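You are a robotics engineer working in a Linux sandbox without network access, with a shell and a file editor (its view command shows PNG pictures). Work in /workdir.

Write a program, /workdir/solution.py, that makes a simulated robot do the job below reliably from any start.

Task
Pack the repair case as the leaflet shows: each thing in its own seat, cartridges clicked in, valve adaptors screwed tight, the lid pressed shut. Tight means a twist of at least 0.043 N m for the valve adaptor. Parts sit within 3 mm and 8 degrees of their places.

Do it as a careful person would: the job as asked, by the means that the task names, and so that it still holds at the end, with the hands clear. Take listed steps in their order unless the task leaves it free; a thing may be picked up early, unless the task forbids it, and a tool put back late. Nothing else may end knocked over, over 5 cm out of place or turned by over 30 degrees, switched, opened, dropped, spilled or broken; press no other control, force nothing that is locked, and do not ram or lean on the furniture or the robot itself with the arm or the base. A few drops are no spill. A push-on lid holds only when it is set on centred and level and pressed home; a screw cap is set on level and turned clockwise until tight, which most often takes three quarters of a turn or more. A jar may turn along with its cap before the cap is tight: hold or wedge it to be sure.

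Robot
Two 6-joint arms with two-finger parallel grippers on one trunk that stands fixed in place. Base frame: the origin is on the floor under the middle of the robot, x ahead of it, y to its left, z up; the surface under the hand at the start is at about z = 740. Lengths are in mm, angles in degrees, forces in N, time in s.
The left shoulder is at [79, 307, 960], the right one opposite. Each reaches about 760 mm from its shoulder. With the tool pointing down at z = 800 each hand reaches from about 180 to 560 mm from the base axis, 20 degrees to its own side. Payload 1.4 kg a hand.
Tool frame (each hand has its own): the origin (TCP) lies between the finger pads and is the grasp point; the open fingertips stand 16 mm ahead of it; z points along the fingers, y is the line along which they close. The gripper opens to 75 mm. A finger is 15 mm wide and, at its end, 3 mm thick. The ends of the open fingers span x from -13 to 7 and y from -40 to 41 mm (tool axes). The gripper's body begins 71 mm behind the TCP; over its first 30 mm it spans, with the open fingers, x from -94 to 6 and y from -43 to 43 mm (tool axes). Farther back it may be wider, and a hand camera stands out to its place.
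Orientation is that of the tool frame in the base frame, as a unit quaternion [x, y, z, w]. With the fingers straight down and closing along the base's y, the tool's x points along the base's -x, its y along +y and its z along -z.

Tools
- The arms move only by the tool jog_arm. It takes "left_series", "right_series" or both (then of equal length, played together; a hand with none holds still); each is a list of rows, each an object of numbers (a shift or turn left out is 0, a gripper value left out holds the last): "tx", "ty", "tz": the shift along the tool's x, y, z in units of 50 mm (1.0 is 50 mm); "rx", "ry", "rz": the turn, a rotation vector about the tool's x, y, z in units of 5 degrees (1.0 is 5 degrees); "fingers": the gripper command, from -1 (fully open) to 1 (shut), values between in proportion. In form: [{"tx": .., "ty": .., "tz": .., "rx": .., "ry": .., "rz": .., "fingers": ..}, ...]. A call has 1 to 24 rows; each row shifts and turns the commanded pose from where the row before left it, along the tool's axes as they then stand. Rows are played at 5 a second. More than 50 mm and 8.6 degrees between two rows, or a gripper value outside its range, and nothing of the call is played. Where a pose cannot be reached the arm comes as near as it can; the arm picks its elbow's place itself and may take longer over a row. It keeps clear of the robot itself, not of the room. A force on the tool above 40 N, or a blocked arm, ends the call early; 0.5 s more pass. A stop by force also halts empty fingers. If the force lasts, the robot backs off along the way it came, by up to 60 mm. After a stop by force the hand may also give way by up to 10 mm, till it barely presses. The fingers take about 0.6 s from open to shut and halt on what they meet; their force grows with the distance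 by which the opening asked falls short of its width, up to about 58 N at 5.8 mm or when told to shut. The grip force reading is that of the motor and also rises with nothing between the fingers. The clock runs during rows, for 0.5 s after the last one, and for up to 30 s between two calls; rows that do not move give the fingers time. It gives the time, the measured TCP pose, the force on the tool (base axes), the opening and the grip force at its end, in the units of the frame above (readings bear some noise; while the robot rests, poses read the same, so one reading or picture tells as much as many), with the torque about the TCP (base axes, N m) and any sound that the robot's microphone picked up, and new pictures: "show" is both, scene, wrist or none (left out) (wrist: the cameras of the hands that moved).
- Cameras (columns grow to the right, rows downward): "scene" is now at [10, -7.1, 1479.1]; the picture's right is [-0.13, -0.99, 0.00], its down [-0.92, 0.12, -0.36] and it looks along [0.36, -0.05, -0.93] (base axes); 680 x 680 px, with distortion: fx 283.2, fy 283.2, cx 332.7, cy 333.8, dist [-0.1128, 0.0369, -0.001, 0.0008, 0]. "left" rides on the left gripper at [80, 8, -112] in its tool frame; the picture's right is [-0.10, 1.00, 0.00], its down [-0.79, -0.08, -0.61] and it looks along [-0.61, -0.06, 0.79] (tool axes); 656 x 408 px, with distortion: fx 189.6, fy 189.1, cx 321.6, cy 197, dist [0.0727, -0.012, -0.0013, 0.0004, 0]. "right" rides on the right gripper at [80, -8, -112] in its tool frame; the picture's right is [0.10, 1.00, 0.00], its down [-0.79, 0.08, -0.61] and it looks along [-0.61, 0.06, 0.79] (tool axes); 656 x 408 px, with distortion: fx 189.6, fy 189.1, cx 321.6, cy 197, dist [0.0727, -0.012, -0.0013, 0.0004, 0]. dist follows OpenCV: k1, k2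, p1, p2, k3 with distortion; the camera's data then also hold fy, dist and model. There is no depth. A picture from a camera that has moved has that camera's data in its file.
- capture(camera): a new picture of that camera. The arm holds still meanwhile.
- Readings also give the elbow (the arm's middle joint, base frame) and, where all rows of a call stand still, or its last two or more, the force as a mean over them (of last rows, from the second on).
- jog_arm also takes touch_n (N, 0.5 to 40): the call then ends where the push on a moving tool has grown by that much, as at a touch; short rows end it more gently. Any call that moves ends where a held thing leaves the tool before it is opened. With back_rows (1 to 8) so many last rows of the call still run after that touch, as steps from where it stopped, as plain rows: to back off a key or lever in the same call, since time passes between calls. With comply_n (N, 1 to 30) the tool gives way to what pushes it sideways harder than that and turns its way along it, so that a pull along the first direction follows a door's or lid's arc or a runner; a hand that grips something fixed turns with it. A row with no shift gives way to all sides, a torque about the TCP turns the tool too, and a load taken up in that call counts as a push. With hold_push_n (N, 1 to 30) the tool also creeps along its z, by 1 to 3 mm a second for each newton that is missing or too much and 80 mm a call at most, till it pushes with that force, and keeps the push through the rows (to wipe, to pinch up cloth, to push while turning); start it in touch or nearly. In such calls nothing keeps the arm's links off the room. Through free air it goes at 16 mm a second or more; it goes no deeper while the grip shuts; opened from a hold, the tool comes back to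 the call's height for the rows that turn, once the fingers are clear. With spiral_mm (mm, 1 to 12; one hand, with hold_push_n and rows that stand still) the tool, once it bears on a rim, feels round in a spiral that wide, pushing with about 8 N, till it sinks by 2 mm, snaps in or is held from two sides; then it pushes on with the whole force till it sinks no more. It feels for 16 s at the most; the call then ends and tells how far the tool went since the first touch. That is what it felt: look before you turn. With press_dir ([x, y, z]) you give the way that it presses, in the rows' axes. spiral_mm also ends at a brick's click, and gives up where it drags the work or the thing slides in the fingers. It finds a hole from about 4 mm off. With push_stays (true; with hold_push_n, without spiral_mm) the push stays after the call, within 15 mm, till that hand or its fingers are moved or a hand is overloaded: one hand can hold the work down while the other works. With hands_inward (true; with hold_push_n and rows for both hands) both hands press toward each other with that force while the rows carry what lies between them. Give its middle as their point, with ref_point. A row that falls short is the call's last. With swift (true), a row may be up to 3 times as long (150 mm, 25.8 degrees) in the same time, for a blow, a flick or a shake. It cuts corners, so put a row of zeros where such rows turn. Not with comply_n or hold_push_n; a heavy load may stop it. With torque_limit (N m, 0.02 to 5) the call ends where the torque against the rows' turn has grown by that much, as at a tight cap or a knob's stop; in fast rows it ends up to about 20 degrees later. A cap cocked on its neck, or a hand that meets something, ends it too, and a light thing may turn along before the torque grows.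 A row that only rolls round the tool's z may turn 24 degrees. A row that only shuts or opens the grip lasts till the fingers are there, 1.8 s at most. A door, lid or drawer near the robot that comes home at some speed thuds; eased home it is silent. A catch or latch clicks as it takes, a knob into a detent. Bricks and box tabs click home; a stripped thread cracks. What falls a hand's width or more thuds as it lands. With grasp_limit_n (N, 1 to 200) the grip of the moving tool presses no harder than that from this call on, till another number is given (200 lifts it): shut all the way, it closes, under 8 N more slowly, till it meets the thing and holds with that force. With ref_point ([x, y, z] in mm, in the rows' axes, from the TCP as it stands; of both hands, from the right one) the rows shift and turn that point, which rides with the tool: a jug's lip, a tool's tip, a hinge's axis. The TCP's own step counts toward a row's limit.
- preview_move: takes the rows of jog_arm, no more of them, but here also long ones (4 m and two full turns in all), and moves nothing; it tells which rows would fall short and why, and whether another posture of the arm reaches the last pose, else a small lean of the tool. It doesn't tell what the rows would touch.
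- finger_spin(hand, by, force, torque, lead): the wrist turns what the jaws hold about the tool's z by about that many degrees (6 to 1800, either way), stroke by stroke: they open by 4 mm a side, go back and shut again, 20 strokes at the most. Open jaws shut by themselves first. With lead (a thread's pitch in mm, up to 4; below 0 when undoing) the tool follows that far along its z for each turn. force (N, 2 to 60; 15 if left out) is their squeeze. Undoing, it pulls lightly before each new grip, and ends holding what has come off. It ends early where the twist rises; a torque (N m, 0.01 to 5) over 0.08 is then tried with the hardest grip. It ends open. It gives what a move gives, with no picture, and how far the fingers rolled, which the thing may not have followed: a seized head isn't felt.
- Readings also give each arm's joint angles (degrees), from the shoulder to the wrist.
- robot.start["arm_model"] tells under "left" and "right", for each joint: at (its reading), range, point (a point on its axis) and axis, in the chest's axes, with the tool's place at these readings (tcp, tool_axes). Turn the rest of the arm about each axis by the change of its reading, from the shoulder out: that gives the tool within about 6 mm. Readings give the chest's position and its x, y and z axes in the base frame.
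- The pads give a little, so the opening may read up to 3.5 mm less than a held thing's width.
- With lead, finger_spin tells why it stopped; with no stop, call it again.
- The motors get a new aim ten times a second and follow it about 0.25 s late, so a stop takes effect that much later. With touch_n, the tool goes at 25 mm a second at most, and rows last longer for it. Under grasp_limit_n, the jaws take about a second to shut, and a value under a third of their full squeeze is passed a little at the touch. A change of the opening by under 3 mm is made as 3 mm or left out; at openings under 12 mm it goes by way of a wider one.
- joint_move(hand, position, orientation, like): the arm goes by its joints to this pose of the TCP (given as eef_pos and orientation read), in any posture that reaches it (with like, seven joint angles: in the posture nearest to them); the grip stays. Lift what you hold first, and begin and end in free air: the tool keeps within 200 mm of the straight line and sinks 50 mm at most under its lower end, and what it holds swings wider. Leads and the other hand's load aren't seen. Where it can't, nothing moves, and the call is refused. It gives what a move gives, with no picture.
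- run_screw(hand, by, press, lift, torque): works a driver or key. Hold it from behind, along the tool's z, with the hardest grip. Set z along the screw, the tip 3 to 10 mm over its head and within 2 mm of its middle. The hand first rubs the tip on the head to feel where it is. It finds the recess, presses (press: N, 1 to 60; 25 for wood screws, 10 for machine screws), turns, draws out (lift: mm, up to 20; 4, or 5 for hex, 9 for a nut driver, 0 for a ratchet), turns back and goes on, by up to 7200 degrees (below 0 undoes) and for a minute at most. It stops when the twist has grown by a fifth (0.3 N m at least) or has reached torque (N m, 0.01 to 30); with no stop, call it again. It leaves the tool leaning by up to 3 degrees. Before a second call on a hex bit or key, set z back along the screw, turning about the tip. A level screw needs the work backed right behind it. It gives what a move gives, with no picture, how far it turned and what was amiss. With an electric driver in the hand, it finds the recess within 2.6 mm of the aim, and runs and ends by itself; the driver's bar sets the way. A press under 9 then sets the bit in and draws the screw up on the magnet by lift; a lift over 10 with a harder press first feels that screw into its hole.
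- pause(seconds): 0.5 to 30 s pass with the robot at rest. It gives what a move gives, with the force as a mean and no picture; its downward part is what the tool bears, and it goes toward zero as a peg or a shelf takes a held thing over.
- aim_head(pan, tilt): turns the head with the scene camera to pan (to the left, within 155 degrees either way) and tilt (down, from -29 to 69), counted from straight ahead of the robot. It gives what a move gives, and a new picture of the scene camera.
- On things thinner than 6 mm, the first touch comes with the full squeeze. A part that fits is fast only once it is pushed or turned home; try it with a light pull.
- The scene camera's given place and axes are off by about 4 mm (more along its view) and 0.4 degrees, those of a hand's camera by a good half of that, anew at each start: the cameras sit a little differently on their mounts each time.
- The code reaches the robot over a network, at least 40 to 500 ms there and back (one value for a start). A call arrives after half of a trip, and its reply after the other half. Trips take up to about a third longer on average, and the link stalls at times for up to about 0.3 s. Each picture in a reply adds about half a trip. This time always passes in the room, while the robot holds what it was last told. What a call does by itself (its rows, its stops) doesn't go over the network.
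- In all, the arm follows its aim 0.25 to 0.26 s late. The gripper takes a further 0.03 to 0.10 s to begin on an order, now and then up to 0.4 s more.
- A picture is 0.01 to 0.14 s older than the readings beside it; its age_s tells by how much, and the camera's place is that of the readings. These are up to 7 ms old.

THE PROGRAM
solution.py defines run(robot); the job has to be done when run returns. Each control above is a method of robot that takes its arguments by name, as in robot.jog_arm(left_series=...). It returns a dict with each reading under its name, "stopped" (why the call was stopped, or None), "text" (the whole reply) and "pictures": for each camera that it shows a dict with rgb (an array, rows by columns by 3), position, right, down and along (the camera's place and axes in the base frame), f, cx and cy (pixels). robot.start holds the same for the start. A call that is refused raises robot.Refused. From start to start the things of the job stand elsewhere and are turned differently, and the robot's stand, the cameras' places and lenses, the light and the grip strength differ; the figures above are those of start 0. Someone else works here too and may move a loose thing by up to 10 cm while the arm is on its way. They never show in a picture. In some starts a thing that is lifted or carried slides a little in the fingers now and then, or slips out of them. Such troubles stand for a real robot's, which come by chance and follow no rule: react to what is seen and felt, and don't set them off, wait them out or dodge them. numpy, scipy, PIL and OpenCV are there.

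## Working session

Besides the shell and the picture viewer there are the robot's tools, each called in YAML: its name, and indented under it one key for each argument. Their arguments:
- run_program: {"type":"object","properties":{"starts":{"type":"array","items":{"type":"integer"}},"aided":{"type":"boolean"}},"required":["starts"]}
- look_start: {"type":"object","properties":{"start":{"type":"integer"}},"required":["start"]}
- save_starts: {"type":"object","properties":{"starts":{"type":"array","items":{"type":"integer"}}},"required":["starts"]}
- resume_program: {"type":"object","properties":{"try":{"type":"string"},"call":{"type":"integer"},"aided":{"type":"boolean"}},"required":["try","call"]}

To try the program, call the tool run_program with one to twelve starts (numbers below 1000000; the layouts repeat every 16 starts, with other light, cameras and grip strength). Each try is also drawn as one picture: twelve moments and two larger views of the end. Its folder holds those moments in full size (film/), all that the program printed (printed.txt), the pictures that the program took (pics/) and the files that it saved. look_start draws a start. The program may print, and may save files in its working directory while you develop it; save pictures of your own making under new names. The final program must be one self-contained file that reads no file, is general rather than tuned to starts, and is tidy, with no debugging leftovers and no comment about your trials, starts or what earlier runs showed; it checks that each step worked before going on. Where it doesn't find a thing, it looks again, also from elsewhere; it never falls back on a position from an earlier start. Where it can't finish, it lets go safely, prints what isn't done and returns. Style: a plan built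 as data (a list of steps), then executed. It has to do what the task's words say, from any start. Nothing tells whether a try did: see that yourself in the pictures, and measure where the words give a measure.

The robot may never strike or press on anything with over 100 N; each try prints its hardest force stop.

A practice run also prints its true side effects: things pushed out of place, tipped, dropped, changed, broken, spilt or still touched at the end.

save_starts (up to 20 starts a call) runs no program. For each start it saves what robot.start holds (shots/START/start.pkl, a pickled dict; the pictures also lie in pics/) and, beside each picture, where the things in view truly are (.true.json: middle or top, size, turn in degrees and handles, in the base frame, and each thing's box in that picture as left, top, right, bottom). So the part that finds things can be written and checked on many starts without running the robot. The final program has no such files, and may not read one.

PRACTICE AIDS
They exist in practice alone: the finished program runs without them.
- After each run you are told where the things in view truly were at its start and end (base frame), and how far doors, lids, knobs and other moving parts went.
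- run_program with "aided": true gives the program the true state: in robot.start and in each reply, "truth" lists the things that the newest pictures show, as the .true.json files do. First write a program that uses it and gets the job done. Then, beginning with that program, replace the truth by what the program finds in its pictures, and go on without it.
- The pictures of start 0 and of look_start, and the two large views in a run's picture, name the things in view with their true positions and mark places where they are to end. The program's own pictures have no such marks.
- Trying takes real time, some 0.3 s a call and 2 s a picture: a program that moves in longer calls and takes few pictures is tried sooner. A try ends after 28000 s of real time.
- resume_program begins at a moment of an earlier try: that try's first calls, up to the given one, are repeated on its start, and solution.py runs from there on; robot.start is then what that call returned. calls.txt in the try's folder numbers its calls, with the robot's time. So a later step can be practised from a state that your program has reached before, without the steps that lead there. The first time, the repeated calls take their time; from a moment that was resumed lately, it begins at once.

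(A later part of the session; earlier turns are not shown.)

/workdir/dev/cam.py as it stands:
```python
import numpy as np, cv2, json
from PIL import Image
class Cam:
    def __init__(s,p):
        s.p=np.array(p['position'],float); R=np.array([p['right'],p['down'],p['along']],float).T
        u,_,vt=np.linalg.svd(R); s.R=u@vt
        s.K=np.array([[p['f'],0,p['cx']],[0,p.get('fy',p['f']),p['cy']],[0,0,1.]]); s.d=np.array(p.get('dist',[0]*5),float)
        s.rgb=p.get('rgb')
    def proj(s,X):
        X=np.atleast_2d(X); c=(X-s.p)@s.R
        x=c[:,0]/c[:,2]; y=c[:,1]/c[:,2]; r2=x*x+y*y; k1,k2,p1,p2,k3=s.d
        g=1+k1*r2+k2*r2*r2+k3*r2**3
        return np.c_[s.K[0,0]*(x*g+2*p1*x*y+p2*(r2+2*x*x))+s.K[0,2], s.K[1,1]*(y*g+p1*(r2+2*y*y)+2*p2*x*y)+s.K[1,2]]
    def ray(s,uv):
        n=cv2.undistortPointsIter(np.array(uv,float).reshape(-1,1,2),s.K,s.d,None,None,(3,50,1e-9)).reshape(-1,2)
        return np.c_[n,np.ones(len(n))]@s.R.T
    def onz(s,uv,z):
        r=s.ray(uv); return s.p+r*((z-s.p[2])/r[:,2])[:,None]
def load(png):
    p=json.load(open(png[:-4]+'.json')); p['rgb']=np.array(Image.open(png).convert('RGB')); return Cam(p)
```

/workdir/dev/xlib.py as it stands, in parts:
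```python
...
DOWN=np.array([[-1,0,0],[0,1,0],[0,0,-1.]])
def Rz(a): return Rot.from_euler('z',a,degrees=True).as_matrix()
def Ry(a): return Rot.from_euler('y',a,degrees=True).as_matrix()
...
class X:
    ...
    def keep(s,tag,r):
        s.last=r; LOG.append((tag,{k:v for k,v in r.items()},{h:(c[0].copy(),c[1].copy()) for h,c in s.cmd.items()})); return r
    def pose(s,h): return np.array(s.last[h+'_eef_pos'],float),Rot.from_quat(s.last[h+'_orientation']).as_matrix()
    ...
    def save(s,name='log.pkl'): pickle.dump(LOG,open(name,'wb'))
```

```bash
cd /workdir; python3 -c "
import pickle
L=pickle.load(open('runs/003_start5/log.pkl','rb'))
for i in (3,4,5,8,15): print(i,'\n'.join(l for l in L[i][1]['text'].split('\n') if not l.startswith(('left','chest','head'))),'\n')
"
```

```text
3 time_s: 6.3
right_eef_pos: [563.7, -243.2, 986.3]
right_orientation: [0.001, 0.983, 0.009, 0.182]
right_ft_force: [-6.3, 0.2, -2.1]
right_moment: [0.1, -0.1, -0.05]
right_width: 75.0
right_grip_force: 0.0
right_joint angles: [6.3, 56.6, 0.0, 18.5, 83.9, 91.3, 6.2]
right_elbow: [299.2, -274.0, 1104.8]
right hand out of reach, approached as far as the arm can: row 5 (row 5: the arm can't take that pose from this posture; short by 36.0 mm and 4.0 degrees)
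right joints allow a turn about the tool's z of: [110.0, -120.0] 

4 time_s: 7.4
right_eef_pos: [561.9, -228.8, 989.8]
right_orientation: [-0.006, 0.983, 0.007, 0.186]
right_ft_force: [-4.4, -0.8, -0.7]
right_moment: [0.01, -0.1, 0.07]
right_width: 75.0
right_grip_force: 0.0
right_joint angles: [8.2, 56.6, 0.0, 17.7, 84.4, 92.1, 7.1]
right_elbow: [298.1, -265.9, 1105.0]
right hand out of reach, approached as far as the arm can: row 1 (row 1: joint 4 at its end (1 is at the shoulder); short by 12.0 mm and 0.0 degrees)
right joints allow a turn about the tool's z of: [0.0, -20.0] 

5 time_s: 8.5
right_eef_pos: [560.1, -216.4, 989.9]
right_orientation: [-0.006, 0.982, 0.007, 0.186]
right_ft_force: [-2.4, -0.8, 1.2]
right_moment: [0.0, -0.03, 0.06]
right_width: 75.0
right_grip_force: 0.0
right_joint angles: [9.6, 57.2, 0.0, 16.3, 85.1, 92.6, 8.4]
right_elbow: [299.1, -260.0, 1103.0]
right hand out of reach, approached as far as the arm can: row 1 (row 1: joint 4 at its end (1 is at the shoulder); short by 24.0 mm and 0.0 degrees)
right joints allow a turn about the tool's z of: [0.0, -30.0] 

8 time_s: 13.2
right_eef_pos: [490.1, -315.6, 924.9]
right_orientation: [0.011, 0.986, -0.004, 0.167]
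right_ft_force: [8.8, 0.0, 1.8]
right_moment: [-0.04, 0.1, -0.11]
right_width: 75.0
right_grip_force: 0.1
right_joint angles: [-2.0, 27.6, 0.0, 82.4, 50.8, 90.0, -0.8]
right_elbow: [202.0, -305.0, 1194.2]
right joints allow a turn about the tool's z of: [120.0, -120.0] 

15 time_s: 26.3
right_eef_pos: [317.1, -423.2, 891.8]
right_orientation: [0.007, 0.992, 0.006, -0.125]
right_ft_force: [-3.1, 2.4, 0.4]
right_moment: [0.08, 0.02, -0.06]
right_width: 75.0
right_grip_force: 0.0
right_joint angles: [-20.3, 27.5, 0.0, 94.8, 71.4, 94.2, -19.0]
right_elbow: [193.0, -349.2, 1194.1]
right joints allow a turn about the tool's z of: [140.0, -100.0] 
```

View /workdir/runs/003_start5/pics/003_right.png

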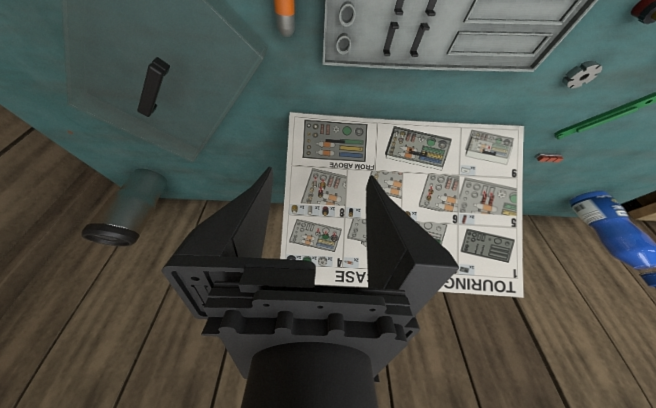

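```bash
cd /workdir; cat > dev/kin0.py <<'E'
import numpy as np, pickle
from scipy.spatial.transform import Rotation as Rot
def zero_model(m):
    P=[np.array(p,float) for p in m['point']]; A=[np.array(a,float) for a in m['axis']]
    t=np.array(m['tcp'],float); R=np.array(m['tool_axes'],float).T
    for i in range(6,-1,-1):
        if i==2: continue
        Q=Rot.from_rotvec(-np.radians(m['at'][i])*A[i]/np.linalg.norm(A[i])).as_matrix()
        for j in range(i+1,7): P[j]=P[i]+Q@(P[j]-P[i]); A[j]=Q@A[j]
        t=P[i]+Q@(t-P[i]); R=Q@R
    return P,A,t,R
if __name__=='__main__':
  np.set_printoptions(precision=2,suppress=True,linewidth=200)
  for s in (0,5,9):
    d=pickle.load(open(f'shots/{s}/start.pkl','rb'))
    for h in('left','right'):
        P,A,t,R=zero_model(d['arm_model'][h]); print(s,h); print(np.array(P).ravel()); print(np.array(A).ravel()); print(t,R.ravel())
E
python3 dev/kin0.py; python3 - <<'E'
import json,numpy as np
for s in range(16):
    T={}
    for c in ['scene','left','right']:
        for t in json.load(open(f'/workdir/shots/{s}/pics/000_{c}.true.json'))['things']:
            T[(t['name'],tuple(t['centre']))]=t
    o=[]
    for (n,c),t in T.items():
        d=min(np.hypot(c[0]-60,c[1]-300),np.hypot(c[0]-60,c[1]+300))
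        if d>500 or n=='repair case': o.append((int(d),n.split()[-1]))
    print(s,sorted(o)[::-1])
E
```

```text
0 left
[ 60.   300.   -40.9   79.99 299.95   0.    79.99 299.95   0.    80.04 299.99 264.03  20.07 300.02 509.01 -19.44 300.07 583.    20.1  264.74 582.94]
[ 0.  0. -1.  0.  1.  0.  0.  0.  0.  0.  1.  0.  0.  1. -0. -1.  0. -0.  0.  1.  0.]
[ 64.04 133.79 582.99] [ 1. -0. -0. -0. -0. -1.  0.  1. -0.]
0 right
[  60.   -300.    -40.9    80.02 -299.96    0.     80.02 -299.96    0.     79.99 -299.97  263.95   19.91 -299.97  508.96  -19.65 -299.97  582.96   19.86 -264.67  582.95]
[ 0.  0.  1.  0.  1.  0.  0.  0.  0.  0.  1. -0.  0.  1. -0.  1. -0.  0.  0.  1.  0.]
[  63.89 -133.67  583.  ] [ 1.  0.  0. -0.  0.  1.  0. -1.  0.]
5 left
[ 60.   300.   -40.9   79.96 299.94  -0.    79.96 299.94  -0.    80.06 300.02 263.97  20.07 299.97 509.   -19.37 299.97 583.    20.18 264.77 583.04]
[ 0.  0. -1.  0.  1.  0.  0.  0.  0.  0.  1.  0.  0.  1. -0. -1.  0.  0. -0.  1. -0.]
[ 64.14 133.72 583.03] [ 1. -0.  0.  0. -0. -1.  0.  1.  0.]
5 right
[  60.   -300.    -40.9    79.99 -299.94    0.     79.99 -299.94    0.     80.03 -300.    263.99   20.02 -299.97  509.    -19.41 -300.04  583.02   20.08 -264.72  582.97]
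[ 0.  0.  1. -0.  1.  0.  0.  0.  0. -0.  1.  0. -0.  1. -0.  1.  0. -0. -0.  1. -0.]
[  64.06 -133.7   583.03] [ 1. -0. -0.  0. -0.  1. -0. -1. -0.]
9 left
[ 60.   300.   -40.9   80.02 299.93   0.    80.02 299.93   0.    79.98 300.   264.03  20.08 299.97 509.1  -19.34 299.98 583.05  20.1  264.62 583.12]
[ 0.  0. -1.  0.  1.  0.  0.  0.  0.  0.  1.  0.  0.  1.  0. -1.  0.  0.  0.  1. -0.]
[ 64.08 133.67 583.13] [ 1.  0. -0. -0.  0. -1. -0.  1.  0.]
9 right
[  60.   -300.    -40.9    79.97 -299.98    0.     79.97 -299.98    0.     79.98 -299.98  263.99   19.99 -300.    509.    -19.55 -300.01  583.     19.99 -264.71  582.99]
[ 0.  0.  1.  0.  1.  0.  0.  0.  0.  0.  1.  0.  0.  1.  0.  1. -0. -0.  0.  1.  0.]
[  64.   -133.74  583.01] [ 1. -0.  0. -0.  0.  1. -0. -1.  0.]
0 [(603, 'tape'), (588, 'lever'), (588, 'cell'), (568, 'key'), (501, 'lever'), (404, 'case')]
1 [(732, 'lever'), (656, 'pad'), (651, 'key'), (518, 'cell'), (448, 'case')]
2 [(731, 'lever'), (649, 'pot'), (588, 'cartridge'), (584, 'lever'), (543, 'key'), (518, 'head'), (435, 'case')]
3 [(582, 'lever'), (525, 'lever'), (458, 'case')]
4 [(728, 'pot'), (611, 'case'), (602, 'tape'), (551, 'pad'), (522, 'lever'), (506, 'key'), (502, 'lever')]
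5 [(680, 'pad'), (592, 'lever'), (553, 'key'), (540, 'lever'), (474, 'case')]
6 [(612, 'cell'), (588, 'cell'), (553, 'lever'), (527, 'pad'), (474, 'case')]
7 [(343, 'case')]
8 [(594, 'lever'), (420, 'case')]
9 [(657, 'lever'), (607, 'pad'), (558, 'chalk'), (548, 'tape'), (502, 'lever'), (410, 'case')]
10 [(596, 'cell'), (376, 'case')]
11 [(554, 'chalk'), (518, 'lever'), (504, 'tape'), (500, 'cell'), (352, 'case')]
12 [(611, 'chalk'), (582, 'tin'), (549, 'tape'), (538, 'key'), (504, 'cell'), (429, 'case')]
13 [(630, 'pad'), (566, 'chalk'), (527, 'tin'), (505, 'tape'), (385, 'case')]
14 [(637, 'lever'), (576, 'lever'), (539, 'case'), (525, 'pad')]
15 [(622, 'pad'), (621, 'lever'), (619, 'cell'), (507, 'cell'), (462, 'case')]
```

```bash
cd /workdir/dev; cat > kin.py <<'E'
import numpy as np, math
BASE={'left':np.array([60.,300,960]),'right':np.array([60.,-300,960])}
LIM={'left':np.array([[-148,173],[-88,118],[2,175],[-88,88],[2,178],[-118,118.]]),'right':np.array([[-148,173],[-88,118],[2,175],[-88,88],[2,178],[-118,118.]])}
def rx(a): c,s=math.cos(math.radians(a)),math.sin(math.radians(a)); return np.array([[1,0,0],[0,c,-s],[0,s,c]])
def ry(a): c,s=math.cos(math.radians(a)),math.sin(math.radians(a)); return np.array([[c,0,s],[0,1,0],[-s,0,c]])
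def rz(a): c,s=math.cos(math.radians(a)),math.sin(math.radians(a)); return np.array([[c,-s,0],[s,c,0],[0,0,1]])
def fk(h,q,frames=False):
    sg=1 if h=='right' else -1
    R=rz(sg*q[0]); p=BASE[h]+R@[20,0,0]; F=[p]
    R=R@ry(q[1]); p=p+R@[0,0,264]; F.append(p)
    R=R@ry(q[2]); p=p+R@[-60,0,245]; F.append(p)
    R=R@ry(q[3]); p=p+R@[0,0,74]; F.append(p)
    R=R@rx(sg*(q[4]-90))@rz(-sg*q[5]); p=p+R@[44,0,166.3]
    return (p,R,F) if frames else (p,R)
def ik(h,p,R):
    sg=1 if h=='right' else -1
    W=p-R@[44,0,166.3]-BASE[h]
    phi=math.degrees(math.atan2(W[1],W[0])); Q=rz(-phi)@R; z=Q[:,2]
    th=math.degrees(math.atan2(z[0],z[2]))%360
    a=-math.degrees(math.asin(np.clip(z[1],-1,1)))
    M=(ry(th)@rx(a)).T@Q; roll=math.degrees(math.atan2(M[1,0],M[0,0]))
    r=math.hypot(W[0],W[1])-20-74*math.sin(math.radians(th)); zz=W[2]-74*math.cos(math.radians(th))
    d=math.hypot(r,zz); L1,L2=264,math.hypot(60,245); c=(d*d-L1*L1-L2*L2)/(2*L1*L2)
    if abs(c)>1: return None
    e=math.acos(c); q2=math.degrees(math.atan2(r,zz)-math.atan2(L2*math.sin(e),L1+L2*c)); q3=math.degrees(e+math.atan2(60,245))
    return np.array([sg*phi,q2,q3,th-q2-q3,90+sg*a,-sg*roll])
def ok(h,q,m=0): return q is not None and bool(np.all(q>=LIM[h][:,0]+m)&np.all(q<=LIM[h][:,1]-m))
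if __name__=='__main__':
    import pickle
    from scipy.spatial.transform import Rotation as Rot
    np.set_printoptions(precision=2,suppress=True,linewidth=200)
    L=pickle.load(open('../runs/003_start5/log.pkl','rb'))
    for t,r,c in L[::4]:
        for h in('left','right'):
            q=np.delete(r[h+'_joint angles'],2); p,R=fk(h,q); Rm=Rot.from_quat(r[h+'_orientation']).as_matrix()
            print(h,p-r[h+'_eef_pos'],np.degrees(Rot.from_matrix(R@Rm.T).as_rotvec()),ik(h,np.array(r[h+'_eef_pos']),Rm)-q)
E
python3 kin.py; python3 -c "
from cam import *
for s,pts in ((7,[(265,273),(600,275)]),(3,[(178,335),(498,238)]),(10,[(130,308),(428,320)]),(8,[(202,362),(506,302)])):
    c=load(f'../shots/{s}/pics/000_scene.png')
    print(s,c.onz(np.array(pts)/1.818+[120,80],740))
"
```

```text
left [ 6.94 23.51  0.1 ] [ -0.06   0.19 -32.23] [  0.01   0.03  -0.04   0.02  -0.   -32.24]
right [17.21 34.19 -0.38] [  0.68  -0.6  -51.59] [-0.01 -0.04  0.01  0.   -0.04 51.61]
left [ 32.64 -42.47  -0.5 ] [ 0.39 -0.95 74.45] [-0.03  0.06 -0.01  0.01  0.05 74.49]
right [  1.09 -10.37   0.13] [-5.21 -0.18 13.22] [ -0.06   0.56  -1.18   0.57  -0.04 -14.15]
left [ 32.74 -42.12  -0.65] [ 0.32 -0.96 74.45] [-0.03  0.    0.01  0.06 -0.01 74.49]
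right [0.19 1.19 0.24] [ 0.51  0.01 -1.44] [-0.   -0.06  0.15 -0.12  0.    1.52]
left [ 32.01 -42.24  -0.71] [ 0.15 -0.94 74.55] [ 0.06  0.   -0.03 -0.07  0.01 74.5 ]
right [ 2.27 14.57  0.28] [  3.1    0.33 -18.87] [-0.01 -0.07  0.04 -0.    0.01 19.14]
left [ 32.39 -42.02  -0.76] [ 0.07 -0.95 74.65] [ 0.02 -0.07  0.03 -0.05 -0.06 74.63]
right [ 7.37 25.17 -1.64] [ -7.77  -0.08 -33.84] [-0.02 -0.07  0.12 -0.15 -0.04 34.74]
left [ 32.52 -41.86  -0.68] [ 0.07 -1.06 74.65] [ 0.03 -0.02  0.01  0.02 -0.06 74.63]
right [  2.82 -15.66  -0.57] [ 4.79  0.02 20.41] [ -0.01   0.     0.01  -0.     0.   -20.96]
7 [[ 567.938401    159.92363067  740.        ]
 [ 564.69909924 -288.58837096  740.        ]]
3 [[ 559.02713717  108.1248631   740.        ]
 [ 601.3442195  -327.50228404  740.        ]]
10 [[ 637.37838259  258.41121469  740.        ]
 [ 546.10472656 -152.79666855  740.        ]]
8 [[ 595.74822391   98.50683505  740.        ]
 [ 597.25050811 -329.02379178  740.        ]]
```

```bash
cd /workdir/dev; sed -i 's/@rz(-sg\*q\[5\])/@rz(sg*q[5])/; s/90+sg\*a,-sg\*roll/90+sg*a,sg*roll/' kin.py; python3 kin.py | head -4; cd ..; sed '/^if __name__/,$d' dev/kin.py > dev/kin_.py
cat > dev/x2.py <<'E'
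def jm(x,h,p,R,tag='jm'):
    q=ik(h,np.array(p,float),R)
    if not ok(h,q,1): print('unreach',h,np.round(p),q); return None
    try: r=x.r.joint_move(hand=h,position=[float(v) for v in p],orientation=[float(v) for v in Rot.from_matrix(R).as_quat()],like=[float(v) for v in np.insert(q,2,0)])
    except x.r.Refused as e: print('refused',e); return None
    x.cmd[h]=(np.array(p,float),R); x.keep(tag,r); a,Q=x.pose(h)
    print(tag,h,'t',r['time_s'],'cmd',np.round(p,1),'err',np.round(a-p,1),'dq',np.round(np.delete(r[h+'_joint angles'],2)-q,1),r['stopped'])
    return r
def go(x,h,p,R,**k):
    q=ik(h,np.array(p,float),R)
    if not ok(h,q,1): print('unreach',h,np.round(p),q); return None
    return x.go(h,p,R,**k)
def run(robot):
    x=X(robot)
    try:
        r=jm(x,'left',[150,520,1000],Rz(50)@DOWN); print(r['text'])
        n=np.array([-0.86,0,0.51]); h='right'
        for k,(u,ys) in enumerate([(0.72,[-230,-125,-20,90]),(0.44,[90,-20,-125,-230]),(0.16,[-200,-60,80])]):
            for y in ys:
                R=Ry(-50)@DOWN
                t=np.array([566+155*u,y,740+260*u])
                cam=t+n*170
                if k==2: 
                    R=Ry(-35)@DOWN; cam=t+Ry(10)@n*170
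                p=cam-R@np.array([80,-8,-112])
                go(x,h,p,R,show='wrist',wait=1)
        go(x,h,[400,-50,900],DOWN,show='wrist',wait=1)
        for y in (-20,80,180):
            for xx in (400,330):
                go(x,h,[xx,y,800],DOWN,show='wrist',wait=1)
        go(x,h,[330,0,900],DOWN)
        go(x,h,[330,-100,850],DOWN)
        for i in range(3): go(x,h,[330,-100,850],DOWN)
        for d in (1,2,3,4,6,8,10,8,6,4,2,0,-2,-4): go(x,h,[330+d,-100,850],DOWN,tag='sx')
        for d in (1,2,3,4,6,8,10,8,6,4,2,0,-2,-4): go(x,h,[330,-100+d,850],DOWN,tag='sy')
        for d in (1,2,3,4,6,8,10,8,6,4,2,0,-2,-4): go(x,h,[330,-100,850+d],DOWN,tag='sz')
        for f in (0,0.5,1,-1): go(x,h,[330,-100,850],DOWN,fingers=f,wait=4,show='wrist')
        go(x,h,[400,-380,900],DOWN,show='both',wait=1)
        go(x,h,[520,-450,900],Ry(-15)@DOWN,show='both',wait=1)
    finally: x.save()
E
cat dev/xlib.py dev/kin_.py dev/x2.py > solution.py
```

```text
left [-0.07  0.14 -0.03] [ 0.   -0.01 -0.03] [ 0.01  0.03 -0.04  0.02 -0.    0.04]
right [ 0.06 -0.05 -0.18] [-0.02  0.04 -0.  ] [-0.01 -0.04  0.01  0.   -0.04 -0.01]
left [ 0.18 -0.32  0.15] [-0.01 -0.08  0.06] [-0.03  0.06 -0.01  0.01  0.05 -0.09]
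right [-0.32  0.41 -0.24] [-0.03  0.04  0.  ] [-0.06  0.56 -1.18  0.57 -0.04 -0.05]
```

run_program:
  starts: [7]
  aided: true

```text
start 7: the program ran to its end; ended at 76 s after 64 calls; force stops 0; side effects: none; picture: runs/004_start7/film.png
truly, at the start (base frame, mm): repair case middle [326.0, 82.0, 751.0], turned -88.0 degrees; tyre lever middle [466.0, 353.0, 746.0], turned -114.0 degrees; tyre lever middle [358.0, 374.0, 746.0], turned 118.0 degrees; tyre lever middle [414.0, 530.0, 746.0], turned 15.0 degrees; rim tape middle [279.0, 383.0, 748.0], turned 68.0 degrees; patch tin middle [466.0, 154.0, 749.0], turned 57.0 degrees; round spoke key middle [475.0, 224.0, 746.0], turned -74.0 degrees; brake pad middle [233.0, 508.0, 747.0], turned 162.0 degrees; brake pad middle [217.0, 297.0, 747.0], turned -130.0 degrees; glue pot middle [177.0, 391.0, 755.0], turned 96.0 degrees; marking chalk middle [175.0, 9.0, 755.0], turned 38.0 degrees; inflator head middle [415.0, 268.0, 755.0], turned 127.0 degrees; lamp cell middle [545.0, 362.0, 755.0], turned -4.0 degrees; lamp cell middle [178.0, 480.0, 755.0], turned -47.0 degrees; gas cartridge middle [209.0, -265.0, 751.0], turned -69.0 degrees; gas cartridge middle [190.0, -481.0, 751.0], turned -176.0 degrees
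truly, at the end (base frame, mm): repair case middle [326.0, 82.0, 751.0], turned -88.0 degrees; tyre lever middle [466.0, 353.0, 746.0], turned -114.0 degrees; tyre lever middle [358.0, 374.0, 746.0], turned 118.0 degrees; tyre lever middle [414.0, 530.0, 746.0], turned 15.0 degrees; rim tape middle [279.0, 383.0, 748.0], turned 68.0 degrees; patch tin middle [466.0, 154.0, 749.0], turned 57.0 degrees; round spoke key middle [475.0, 224.0, 746.0], turned -74.0 degrees; brake pad middle [233.0, 508.0, 747.0], turned 162.0 degrees; brake pad middle [217.0, 297.0, 747.0], turned -130.0 degrees; glue pot middle [177.0, 391.0, 755.0], turned 96.0 degrees; marking chalk middle [175.0, 9.0, 755.0], turned 38.0 degrees; inflator head middle [415.0, 268.0, 755.0], turned 127.0 degrees; lamp cell middle [545.0, 362.0, 755.0], turned -4.0 degrees; lamp cell middle [178.0, 480.0, 755.0], turned -47.0 degrees; gas cartridge middle [209.0, -265.0, 751.0], turned -69.0 degrees; valve adaptor middle [275.0, -197.0, 747.0], turned -5.0 degrees
[-0.9  0.9 -3.8] rot [-0.9  0.5  0.2] F [3.1, 3.8, -1.3] w 75.1 None
sy right t 49.8 cmd [ 330 -102  850] err [-0.1  1.9 -4.2] rot [-0.8  0.5  0. ] F [5.0, 4.3, -0.2] w 75.1 None
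sy right t 50.6 cmd [ 330 -104  850] err [-0.5  1.4 -4.7] rot [-1.   0.7 -0.2] F [6.2, 4.6, 0.0] w 75.1 None
sz right t 51.5 cmd [ 330 -100  851] err [-0.9 -2.4 -5.7] rot [-1.   0.8 -0.2] F [2.6, 2.7, -1.4] w 75.1 None
sz right t 52.5 cmd [ 330 -100  852] err [-1.2 -2.4 -6.7] rot [-1.   0.8 -0.2] F [1.5, 1.8, -2.7] w 75.1 None
sz right t 53.3 cmd [ 330 -100  853] err [-1.3 -2.4 -7.5] rot [-1.   0.8 -0.2] F [0.9, -0.3, -2.4] w 75.1 None
sz right t 54.2 cmd [ 330 -100  854] err [-1.1 -2.7 -8.4] rot [-1.   0.8 -0.2] F [2.4, 1.1, -2.7] w 75.1 None
sz right t 55.2 cmd [ 330 -100  856] err [ -1.3  -2.6 -10.2] rot [-1.1  0.8 -0.2] F [1.3, 0.7, -3.4] w 75.1 None
sz right t 56.1 cmd [ 330 -100  858] err [ -2.4  -3.2 -11.9] rot [-1.3  1.1 -0.2] F [1.1, 2.1, -3.7] w 75.1 None
sz right t 57.0 cmd [ 330 -100  860] err [ -3.9  -3.7 -12.9] rot [-1.4  1.4 -0.2] F [0.9, -0.3, -3.7] w 75.1 None
sz right t 57.9 cmd [ 330 -100  858] err [ -4.1  -3.4 -10.6] rot [-1.4  1.4 -0.1] F [1.5, 1.5, -3.4] w 75.1 None
sz right t 58.8 cmd [ 330 -100  856] err [-3.6 -3.5 -8.6] rot [-1.3  1.4 -0.2] F [2.7, 0.8, -3.0] w 75.1 None
sz right t 59.6 cmd [ 330 -100  854] err [-3.2 -3.8 -6.9] rot [-1.3  1.4 -0.2] F [2.7, 1.4, -2.0] w 75.1 None
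sz right t 60.5 cmd [ 330 -100  852] err [-3.2 -3.5 -4.9] rot [-1.3  1.1 -0.2] F [3.6, 1.2, -0.3] w 75.1 None
sz right t 61.4 cmd [ 330 -100  850] err [-2.2 -3.  -3.4] rot [-1.1  1.  -0.2] F [2.7, 2.4, -0.2] w 75.1 None
sz right t 62.3 cmd [ 330 -100  848] err [-0.6 -1.8 -1.5] rot [-0.9  0.6 -0.2] F [3.3, 2.8, 0.6] w 75.1 None
sz right t 63.2 cmd [ 330 -100  846] err [ 1.  -1.  -0.2] rot [-0.7  0.3 -0.2] F [3.7, 2.4, -0.2] w 75.1 None
go right t 64.8 cmd [ 330 -100  850] err [ 0.6 -1.1 -3.9] rot [-0.7  0.3 -0.1] F [0.9, 1.1, -0.8] w 38.0 None
go right t 66.8 cmd [ 330 -100  850] err [ 0.7 -0.8 -3.9] rot [-0.7  0.3 -0.2] F [2.7, 1.9, -0.2] w 19.1 None
go right t 68.8 cmd [ 330 -100  850] err [ 0.5 -1.  -3.8] rot [-0.7  0.3 -0.1] F [0.3, 0.5, -1.6] w 0.0 None
go right t 71.2 cmd [ 330 -100  850] err [ 0.6 -1.1 -3.7] rot [-0.7  0.3 -0.2] F [0.3, 0.1, -0.5] w 74.8 None
go right t 73.8 cmd [ 400 -380  900] err [-0.2 -2.6  1.5] rot [-0.8 -0.5 -1.1] F [-9.7, 1.5, -1.6] w 74.8 None
go right t 75.7 cmd [ 520 -450  900] err [0.4 0.4 5.3] rot [-0.9 -0.1 -0.7] F [-10.5, 3.0, -1.9] w 74.8 None
```

```bash
cd /workdir; grep -vE "^(left|right|chest|head)_?" runs/004_start7/printed.txt | sed 's/w 7.*//; s/right t [0-9.]* //' | head -56; ls runs/004_start7/pics/*.png | xargs -n1 basename | paste -sd' '
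```

```text
jm left t 1.3 cmd [ 150  520 1000] err [-1.6  2.3 -8.9] dq [ 0.2  0.8  1.4 -1.5  0.7 -1.2] None
time_s: 1.3
go cmd [ 668.6 -222.  1003.2] err [-9.  -2.1  3.9] rot [ 0.2  1.  -1.4] F [-14.4, -1.5, -4.0] 
unreach right [ 669. -117. 1003.] None
unreach right [ 669.  -12. 1003.] None
unreach right [ 669.   98. 1003.] None
unreach right [625.  98. 930.] None
go cmd [625.2 -12.  930.4] err [-0.1  6.   7.9] rot [ 0.6 -0.5  1.9] F [-13.6, -9.3, -3.3] 
go cmd [ 625.2 -117.   930.4] err [ -0.5  -1.4 -12.7] rot [-0.6  1.4 -1.4] F [10.5, 4.5, 0.9] 
go cmd [ 625.2 -222.   930.4] err [ -0.   -3.2 -15.8] rot [-0.4  1.9 -1.6] F [10.4, 2.4, -0.1] 
go cmd [ 591.6 -192.   846.5] err [-0.2 -6.6  2.3] rot [-0.8 -0.6 -0. ] F [-10.3, -3.4, -1.1] 
go cmd [591.6 -52.  846.5] err [-0.4  3.6 10.1] rot [ 1.2 -0.8  1.7] F [-13.8, -7.3, -1.0] 
unreach right [592.  88. 847.] None
go cmd [400 -50 900] err [  7.9  -0.9 -11.7] rot [-1.  -0.2  0.8] F [10.3, 5.7, 0.7] 
go cmd [400 -20 800] err [ 3.4 -4.   8.6] rot [-0.2 -0.8  0.7] F [1.5, 0.8, 2.0] 
go cmd [330 -20 800] err [-1.7 -5.9 -4.1] rot [-1.4  0.8  1.1] F [6.4, 4.5, -0.8] 
unreach right [400  80 800] None
go cmd [330  80 800] err [ 3.3 -1.   6.4] rot [ 0.8 -1.3  1.1] F [-7.4, -9.2, 0.3] 
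unreach right [400 180 800] None
unreach right [330 180 800] None
go cmd [330   0 900] err [ 6.   6.2 -4.5] rot [ 0.2 -0.9 -0.8] F [7.2, 7.3, 1.4] 
go cmd [ 330 -100  850] err [-4.1 -4.4 -5.3] rot [-2.3  2.5 -1.5] F [6.8, 4.9, -1.6] 
go cmd [ 330 -100  850] err [ 1.9 -2.4 -5. ] rot [-1.3  1.1 -0.6] F [6.5, 4.1, -1.0] 
go cmd [ 330 -100  850] err [ 1.8 -2.5 -5. ] rot [-1.3  1.1 -0.6] F [5.6, 4.3, -0.5] 
go cmd [ 330 -100  850] err [ 1.8 -2.5 -5. ] rot [-1.3  1.1 -0.6] F [6.2, 4.3, -0.7] 
sx cmd [ 331 -100  850] err [ 0.8 -2.5 -4.9] rot [-1.3  1.1 -0.6] F [5.4, 3.8, -1.3] 
sx cmd [ 332 -100  850] err [-0.2 -2.7 -4.9] rot [-1.3  1.1 -0.6] F [5.2, 3.8, -0.5] 
sx cmd [ 333 -100  850] err [-1.2 -2.7 -4.9] rot [-1.3  1.1 -0.6] F [4.7, 3.7, -1.2] 
sx cmd [ 334 -100  850] err [-2.2 -2.7 -5. ] rot [-1.3  1.1 -0.6] F [2.3, 2.0, -0.6] 
sx cmd [ 336 -100  850] err [-4.1 -2.9 -5. ] rot [-1.3  1.1 -0.5] F [0.3, 0.4, -1.9] 
sx cmd [ 338 -100  850] err [-6.  -3.2 -5. ] rot [-1.3  1.1 -0.3] F [-3.2, -0.2, -1.3] 
sx cmd [ 340 -100  850] err [-5.9 -2.3 -4. ] rot [-1.1  0.8 -0.2] F [-4.8, -0.9, -1.7] 
sx cmd [ 338 -100  850] err [-3.7 -2.2 -3.8] rot [-1.1  0.8 -0.2] F [-1.5, 0.5, -1.6] 
sx cmd [ 336 -100  850] err [-1.7 -2.  -3.7] rot [-1.   0.7 -0.3] F [1.5, 1.1, -1.2] 
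sx cmd [ 334 -100  850] err [ 0.3 -1.6 -3.3] rot [-1.   0.7 -0.2] F [5.5, 2.7, 0.3] 
sx cmd [ 332 -100  850] err [ 1.6 -1.4 -4. ] rot [-1.   0.7 -0.1] F [5.4, 3.8, -0.9] 
sx cmd [ 330 -100  850] err [ 0.3 -2.2 -5.9] rot [-1.1  1.1 -0.1] F [6.6, 4.6, -0.3] 
sx cmd [ 328 -100  850] err [ 0.  -3.6 -6.7] rot [-1.3  1.1  0. ] F [7.3, 3.7, -1.1] 
sx cmd [ 326 -100  850] err [ 1.3 -3.8 -6.3] rot [-1.3  1.1  0. ] F [7.0, 2.2, -1.4] 
sy cmd [330 -99 850] err [-2.9 -5.  -6.3] rot [-1.3  1.1  0. ] F [0.1, -0.7, -1.0] 
sy cmd [330 -98 850] err [-2.8 -6.  -6.3] rot [-1.3  1.1  0. ] F [0.0, -0.4, -2.6] 
sy cmd [330 -97 850] err [-2.9 -6.9 -6.2] rot [-1.3  1.1  0. ] F [-1.2, -1.5, -2.1] 
sy cmd [330 -96 850] err [-2.8 -7.6 -6.2] rot [-1.1  1.1  0. ] F [-1.0, -1.4, -2.4] 
sy cmd [330 -94 850] err [-2.1 -7.7 -5.2] rot [-1.1  0.9  0.2] F [-2.6, -3.2, -2.3] 
sy cmd [330 -92 850] err [-2.5 -8.7 -5.1] rot [-1.1  0.9  0.5] F [-3.1, -2.8, -1.7] 
sy cmd [330 -90 850] err [-2.6 -7.8 -4.3] rot [-1.   0.6  0.5] F [-3.4, -3.4, -2.5] 
sy cmd [330 -92 850] err [-2.3 -5.7 -4.3] rot [-0.9  0.6  0.5] F [-2.3, -2.7, -2.5] 
sy cmd [330 -94 850] err [-2.  -4.1 -4.1] rot [-0.9  0.6  0.3] F [-1.2, -1.2, -1.9] 
sy cmd [330 -96 850] err [-1.6 -2.4 -4. ] rot [-0.9  0.5  0.3] F [0.6, 0.4, -2.1] 
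sy cmd [330 -98 850] err [-1.1 -1.  -3.9] rot [-0.9  0.5  0.2] F [2.1, 2.1, -1.0] 
sy cmd [ 330 -100  850] err [-0.9  0.9 -3.8] rot [-0.9  0.5  0.2] F [3.1, 3.8, -1.3] 
sy cmd [ 330 -102  850] err [-0.1  1.9 -4.2] rot [-0.8  0.5  0. ] F [5.0, 4.3, -0.2] 
sy cmd [ 330 -104  850] err [-0.5  1.4 -4.7] rot [-1.   0.7 -0.2] F [6.2, 4.6, 0.0] 
sz cmd [ 330 -100  851] err [-0.9 -2.4 -5.7] rot [-1.   0.8 -0.2] F [2.6, 2.7, -1.4] 
sz cmd [ 330 -100  852] err [-1.2 -2.4 -6.7] rot [-1.   0.8 -0.2] F [1.5, 1.8, -2.7] 
sz cmd [ 330 -100  853] err [-1.3 -2.4 -7.5] rot [-1.   0.8 -0.2] F [0.9, -0.3, -2.4] 
000_left.png 000_right.png 000_scene.png 002_right.png 003_right.png 005_right.png 006_right.png 007_right.png 008_right.png 010_right.png 011_right.png 012_right.png 013_right.png 070_right.png 071_right.png 072_right.png 074_right.png 075_right.png 075_scene.png 076_right.png 076_scene.png
```

```bash
cd /workdir; cat > dev/leaf.py <<'E'
from cam import *
import sys
fs=['002','003','005','006','007','008']
M=Image.new('RGB',(1968,1800))
for i,f in enumerate(fs):
    im=Image.open(f'../runs/004_start7/pics/{f}_right.png').rotate(180).crop((164,208,492,408)).resize((984,600),Image.LANCZOS)
    M.paste(im,((i%2)*984,(i//2)*600))
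M.save('../v/a.png')
E
cd dev; python3 leaf.py
```

```text
(no output)
```

View /workdir/v/a.png

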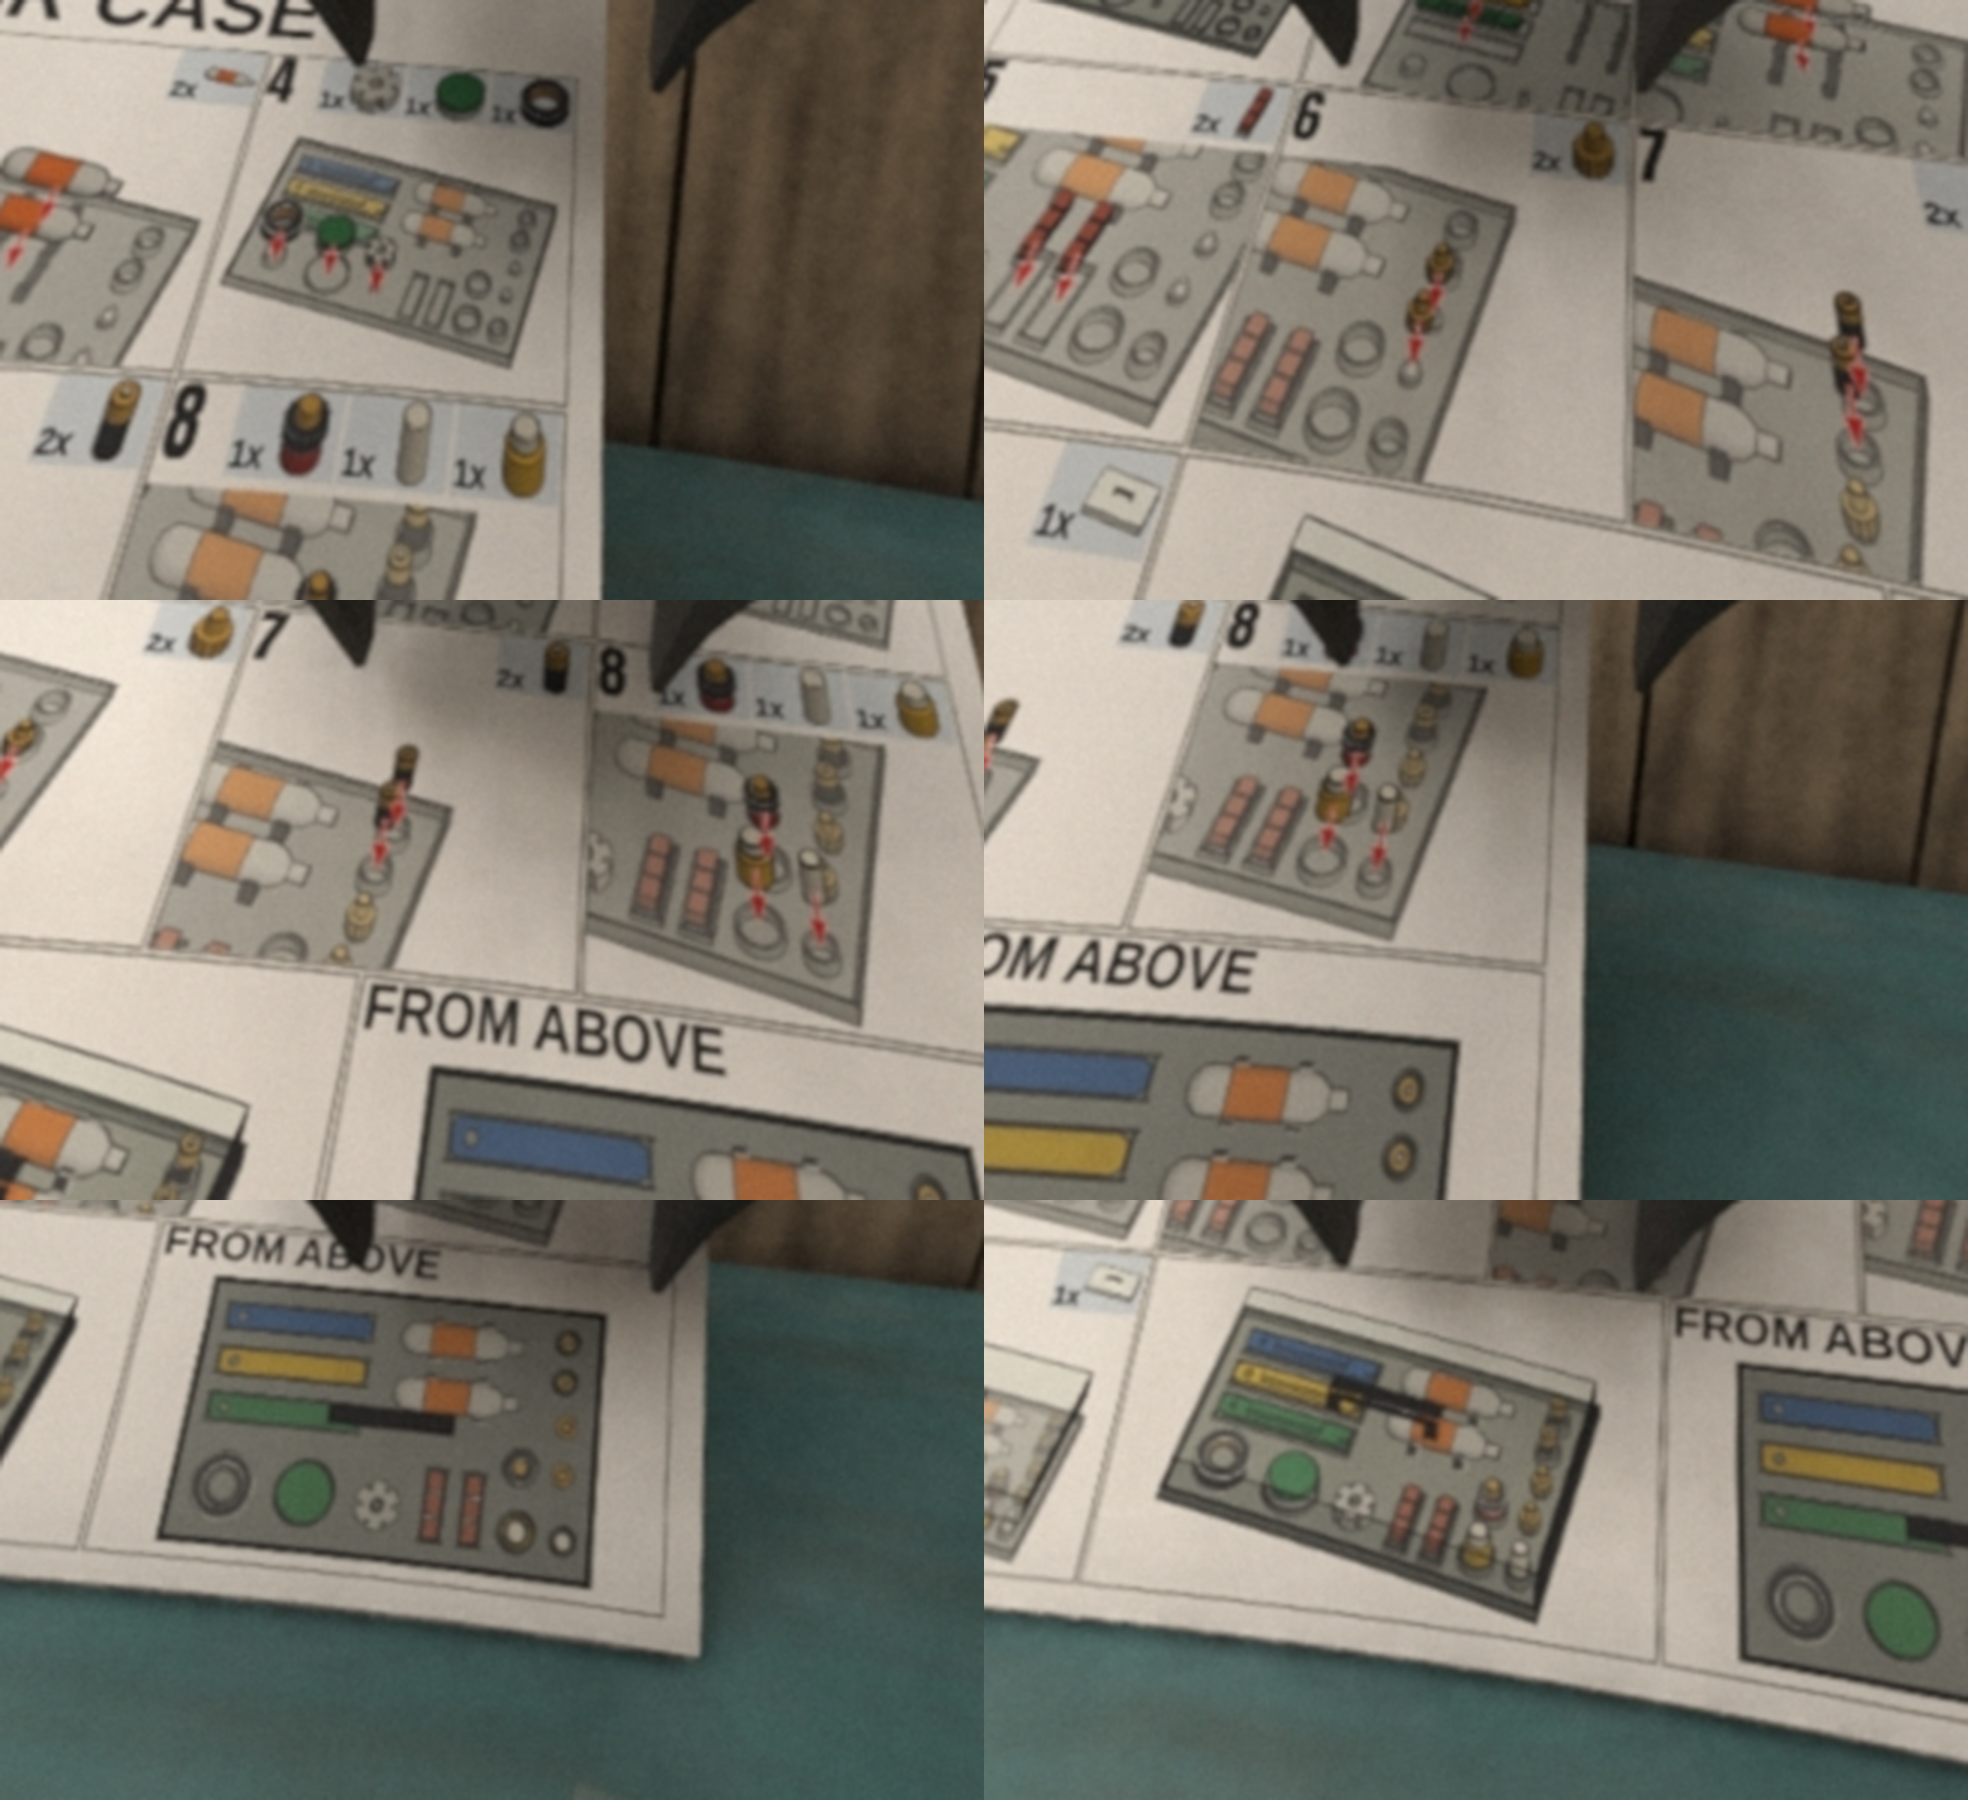

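```bash
cd /workdir; python3 -c "
from PIL import Image
M=Image.new('RGB',(1312,1632))
for i,f in enumerate(['011','013']):
    M.paste(Image.open(f'runs/004_start7/pics/{f}_right.png').resize((1312,816),Image.LANCZOS),(0,816*i))
M.save('v/a.png')"
```

```text
(no output)
```

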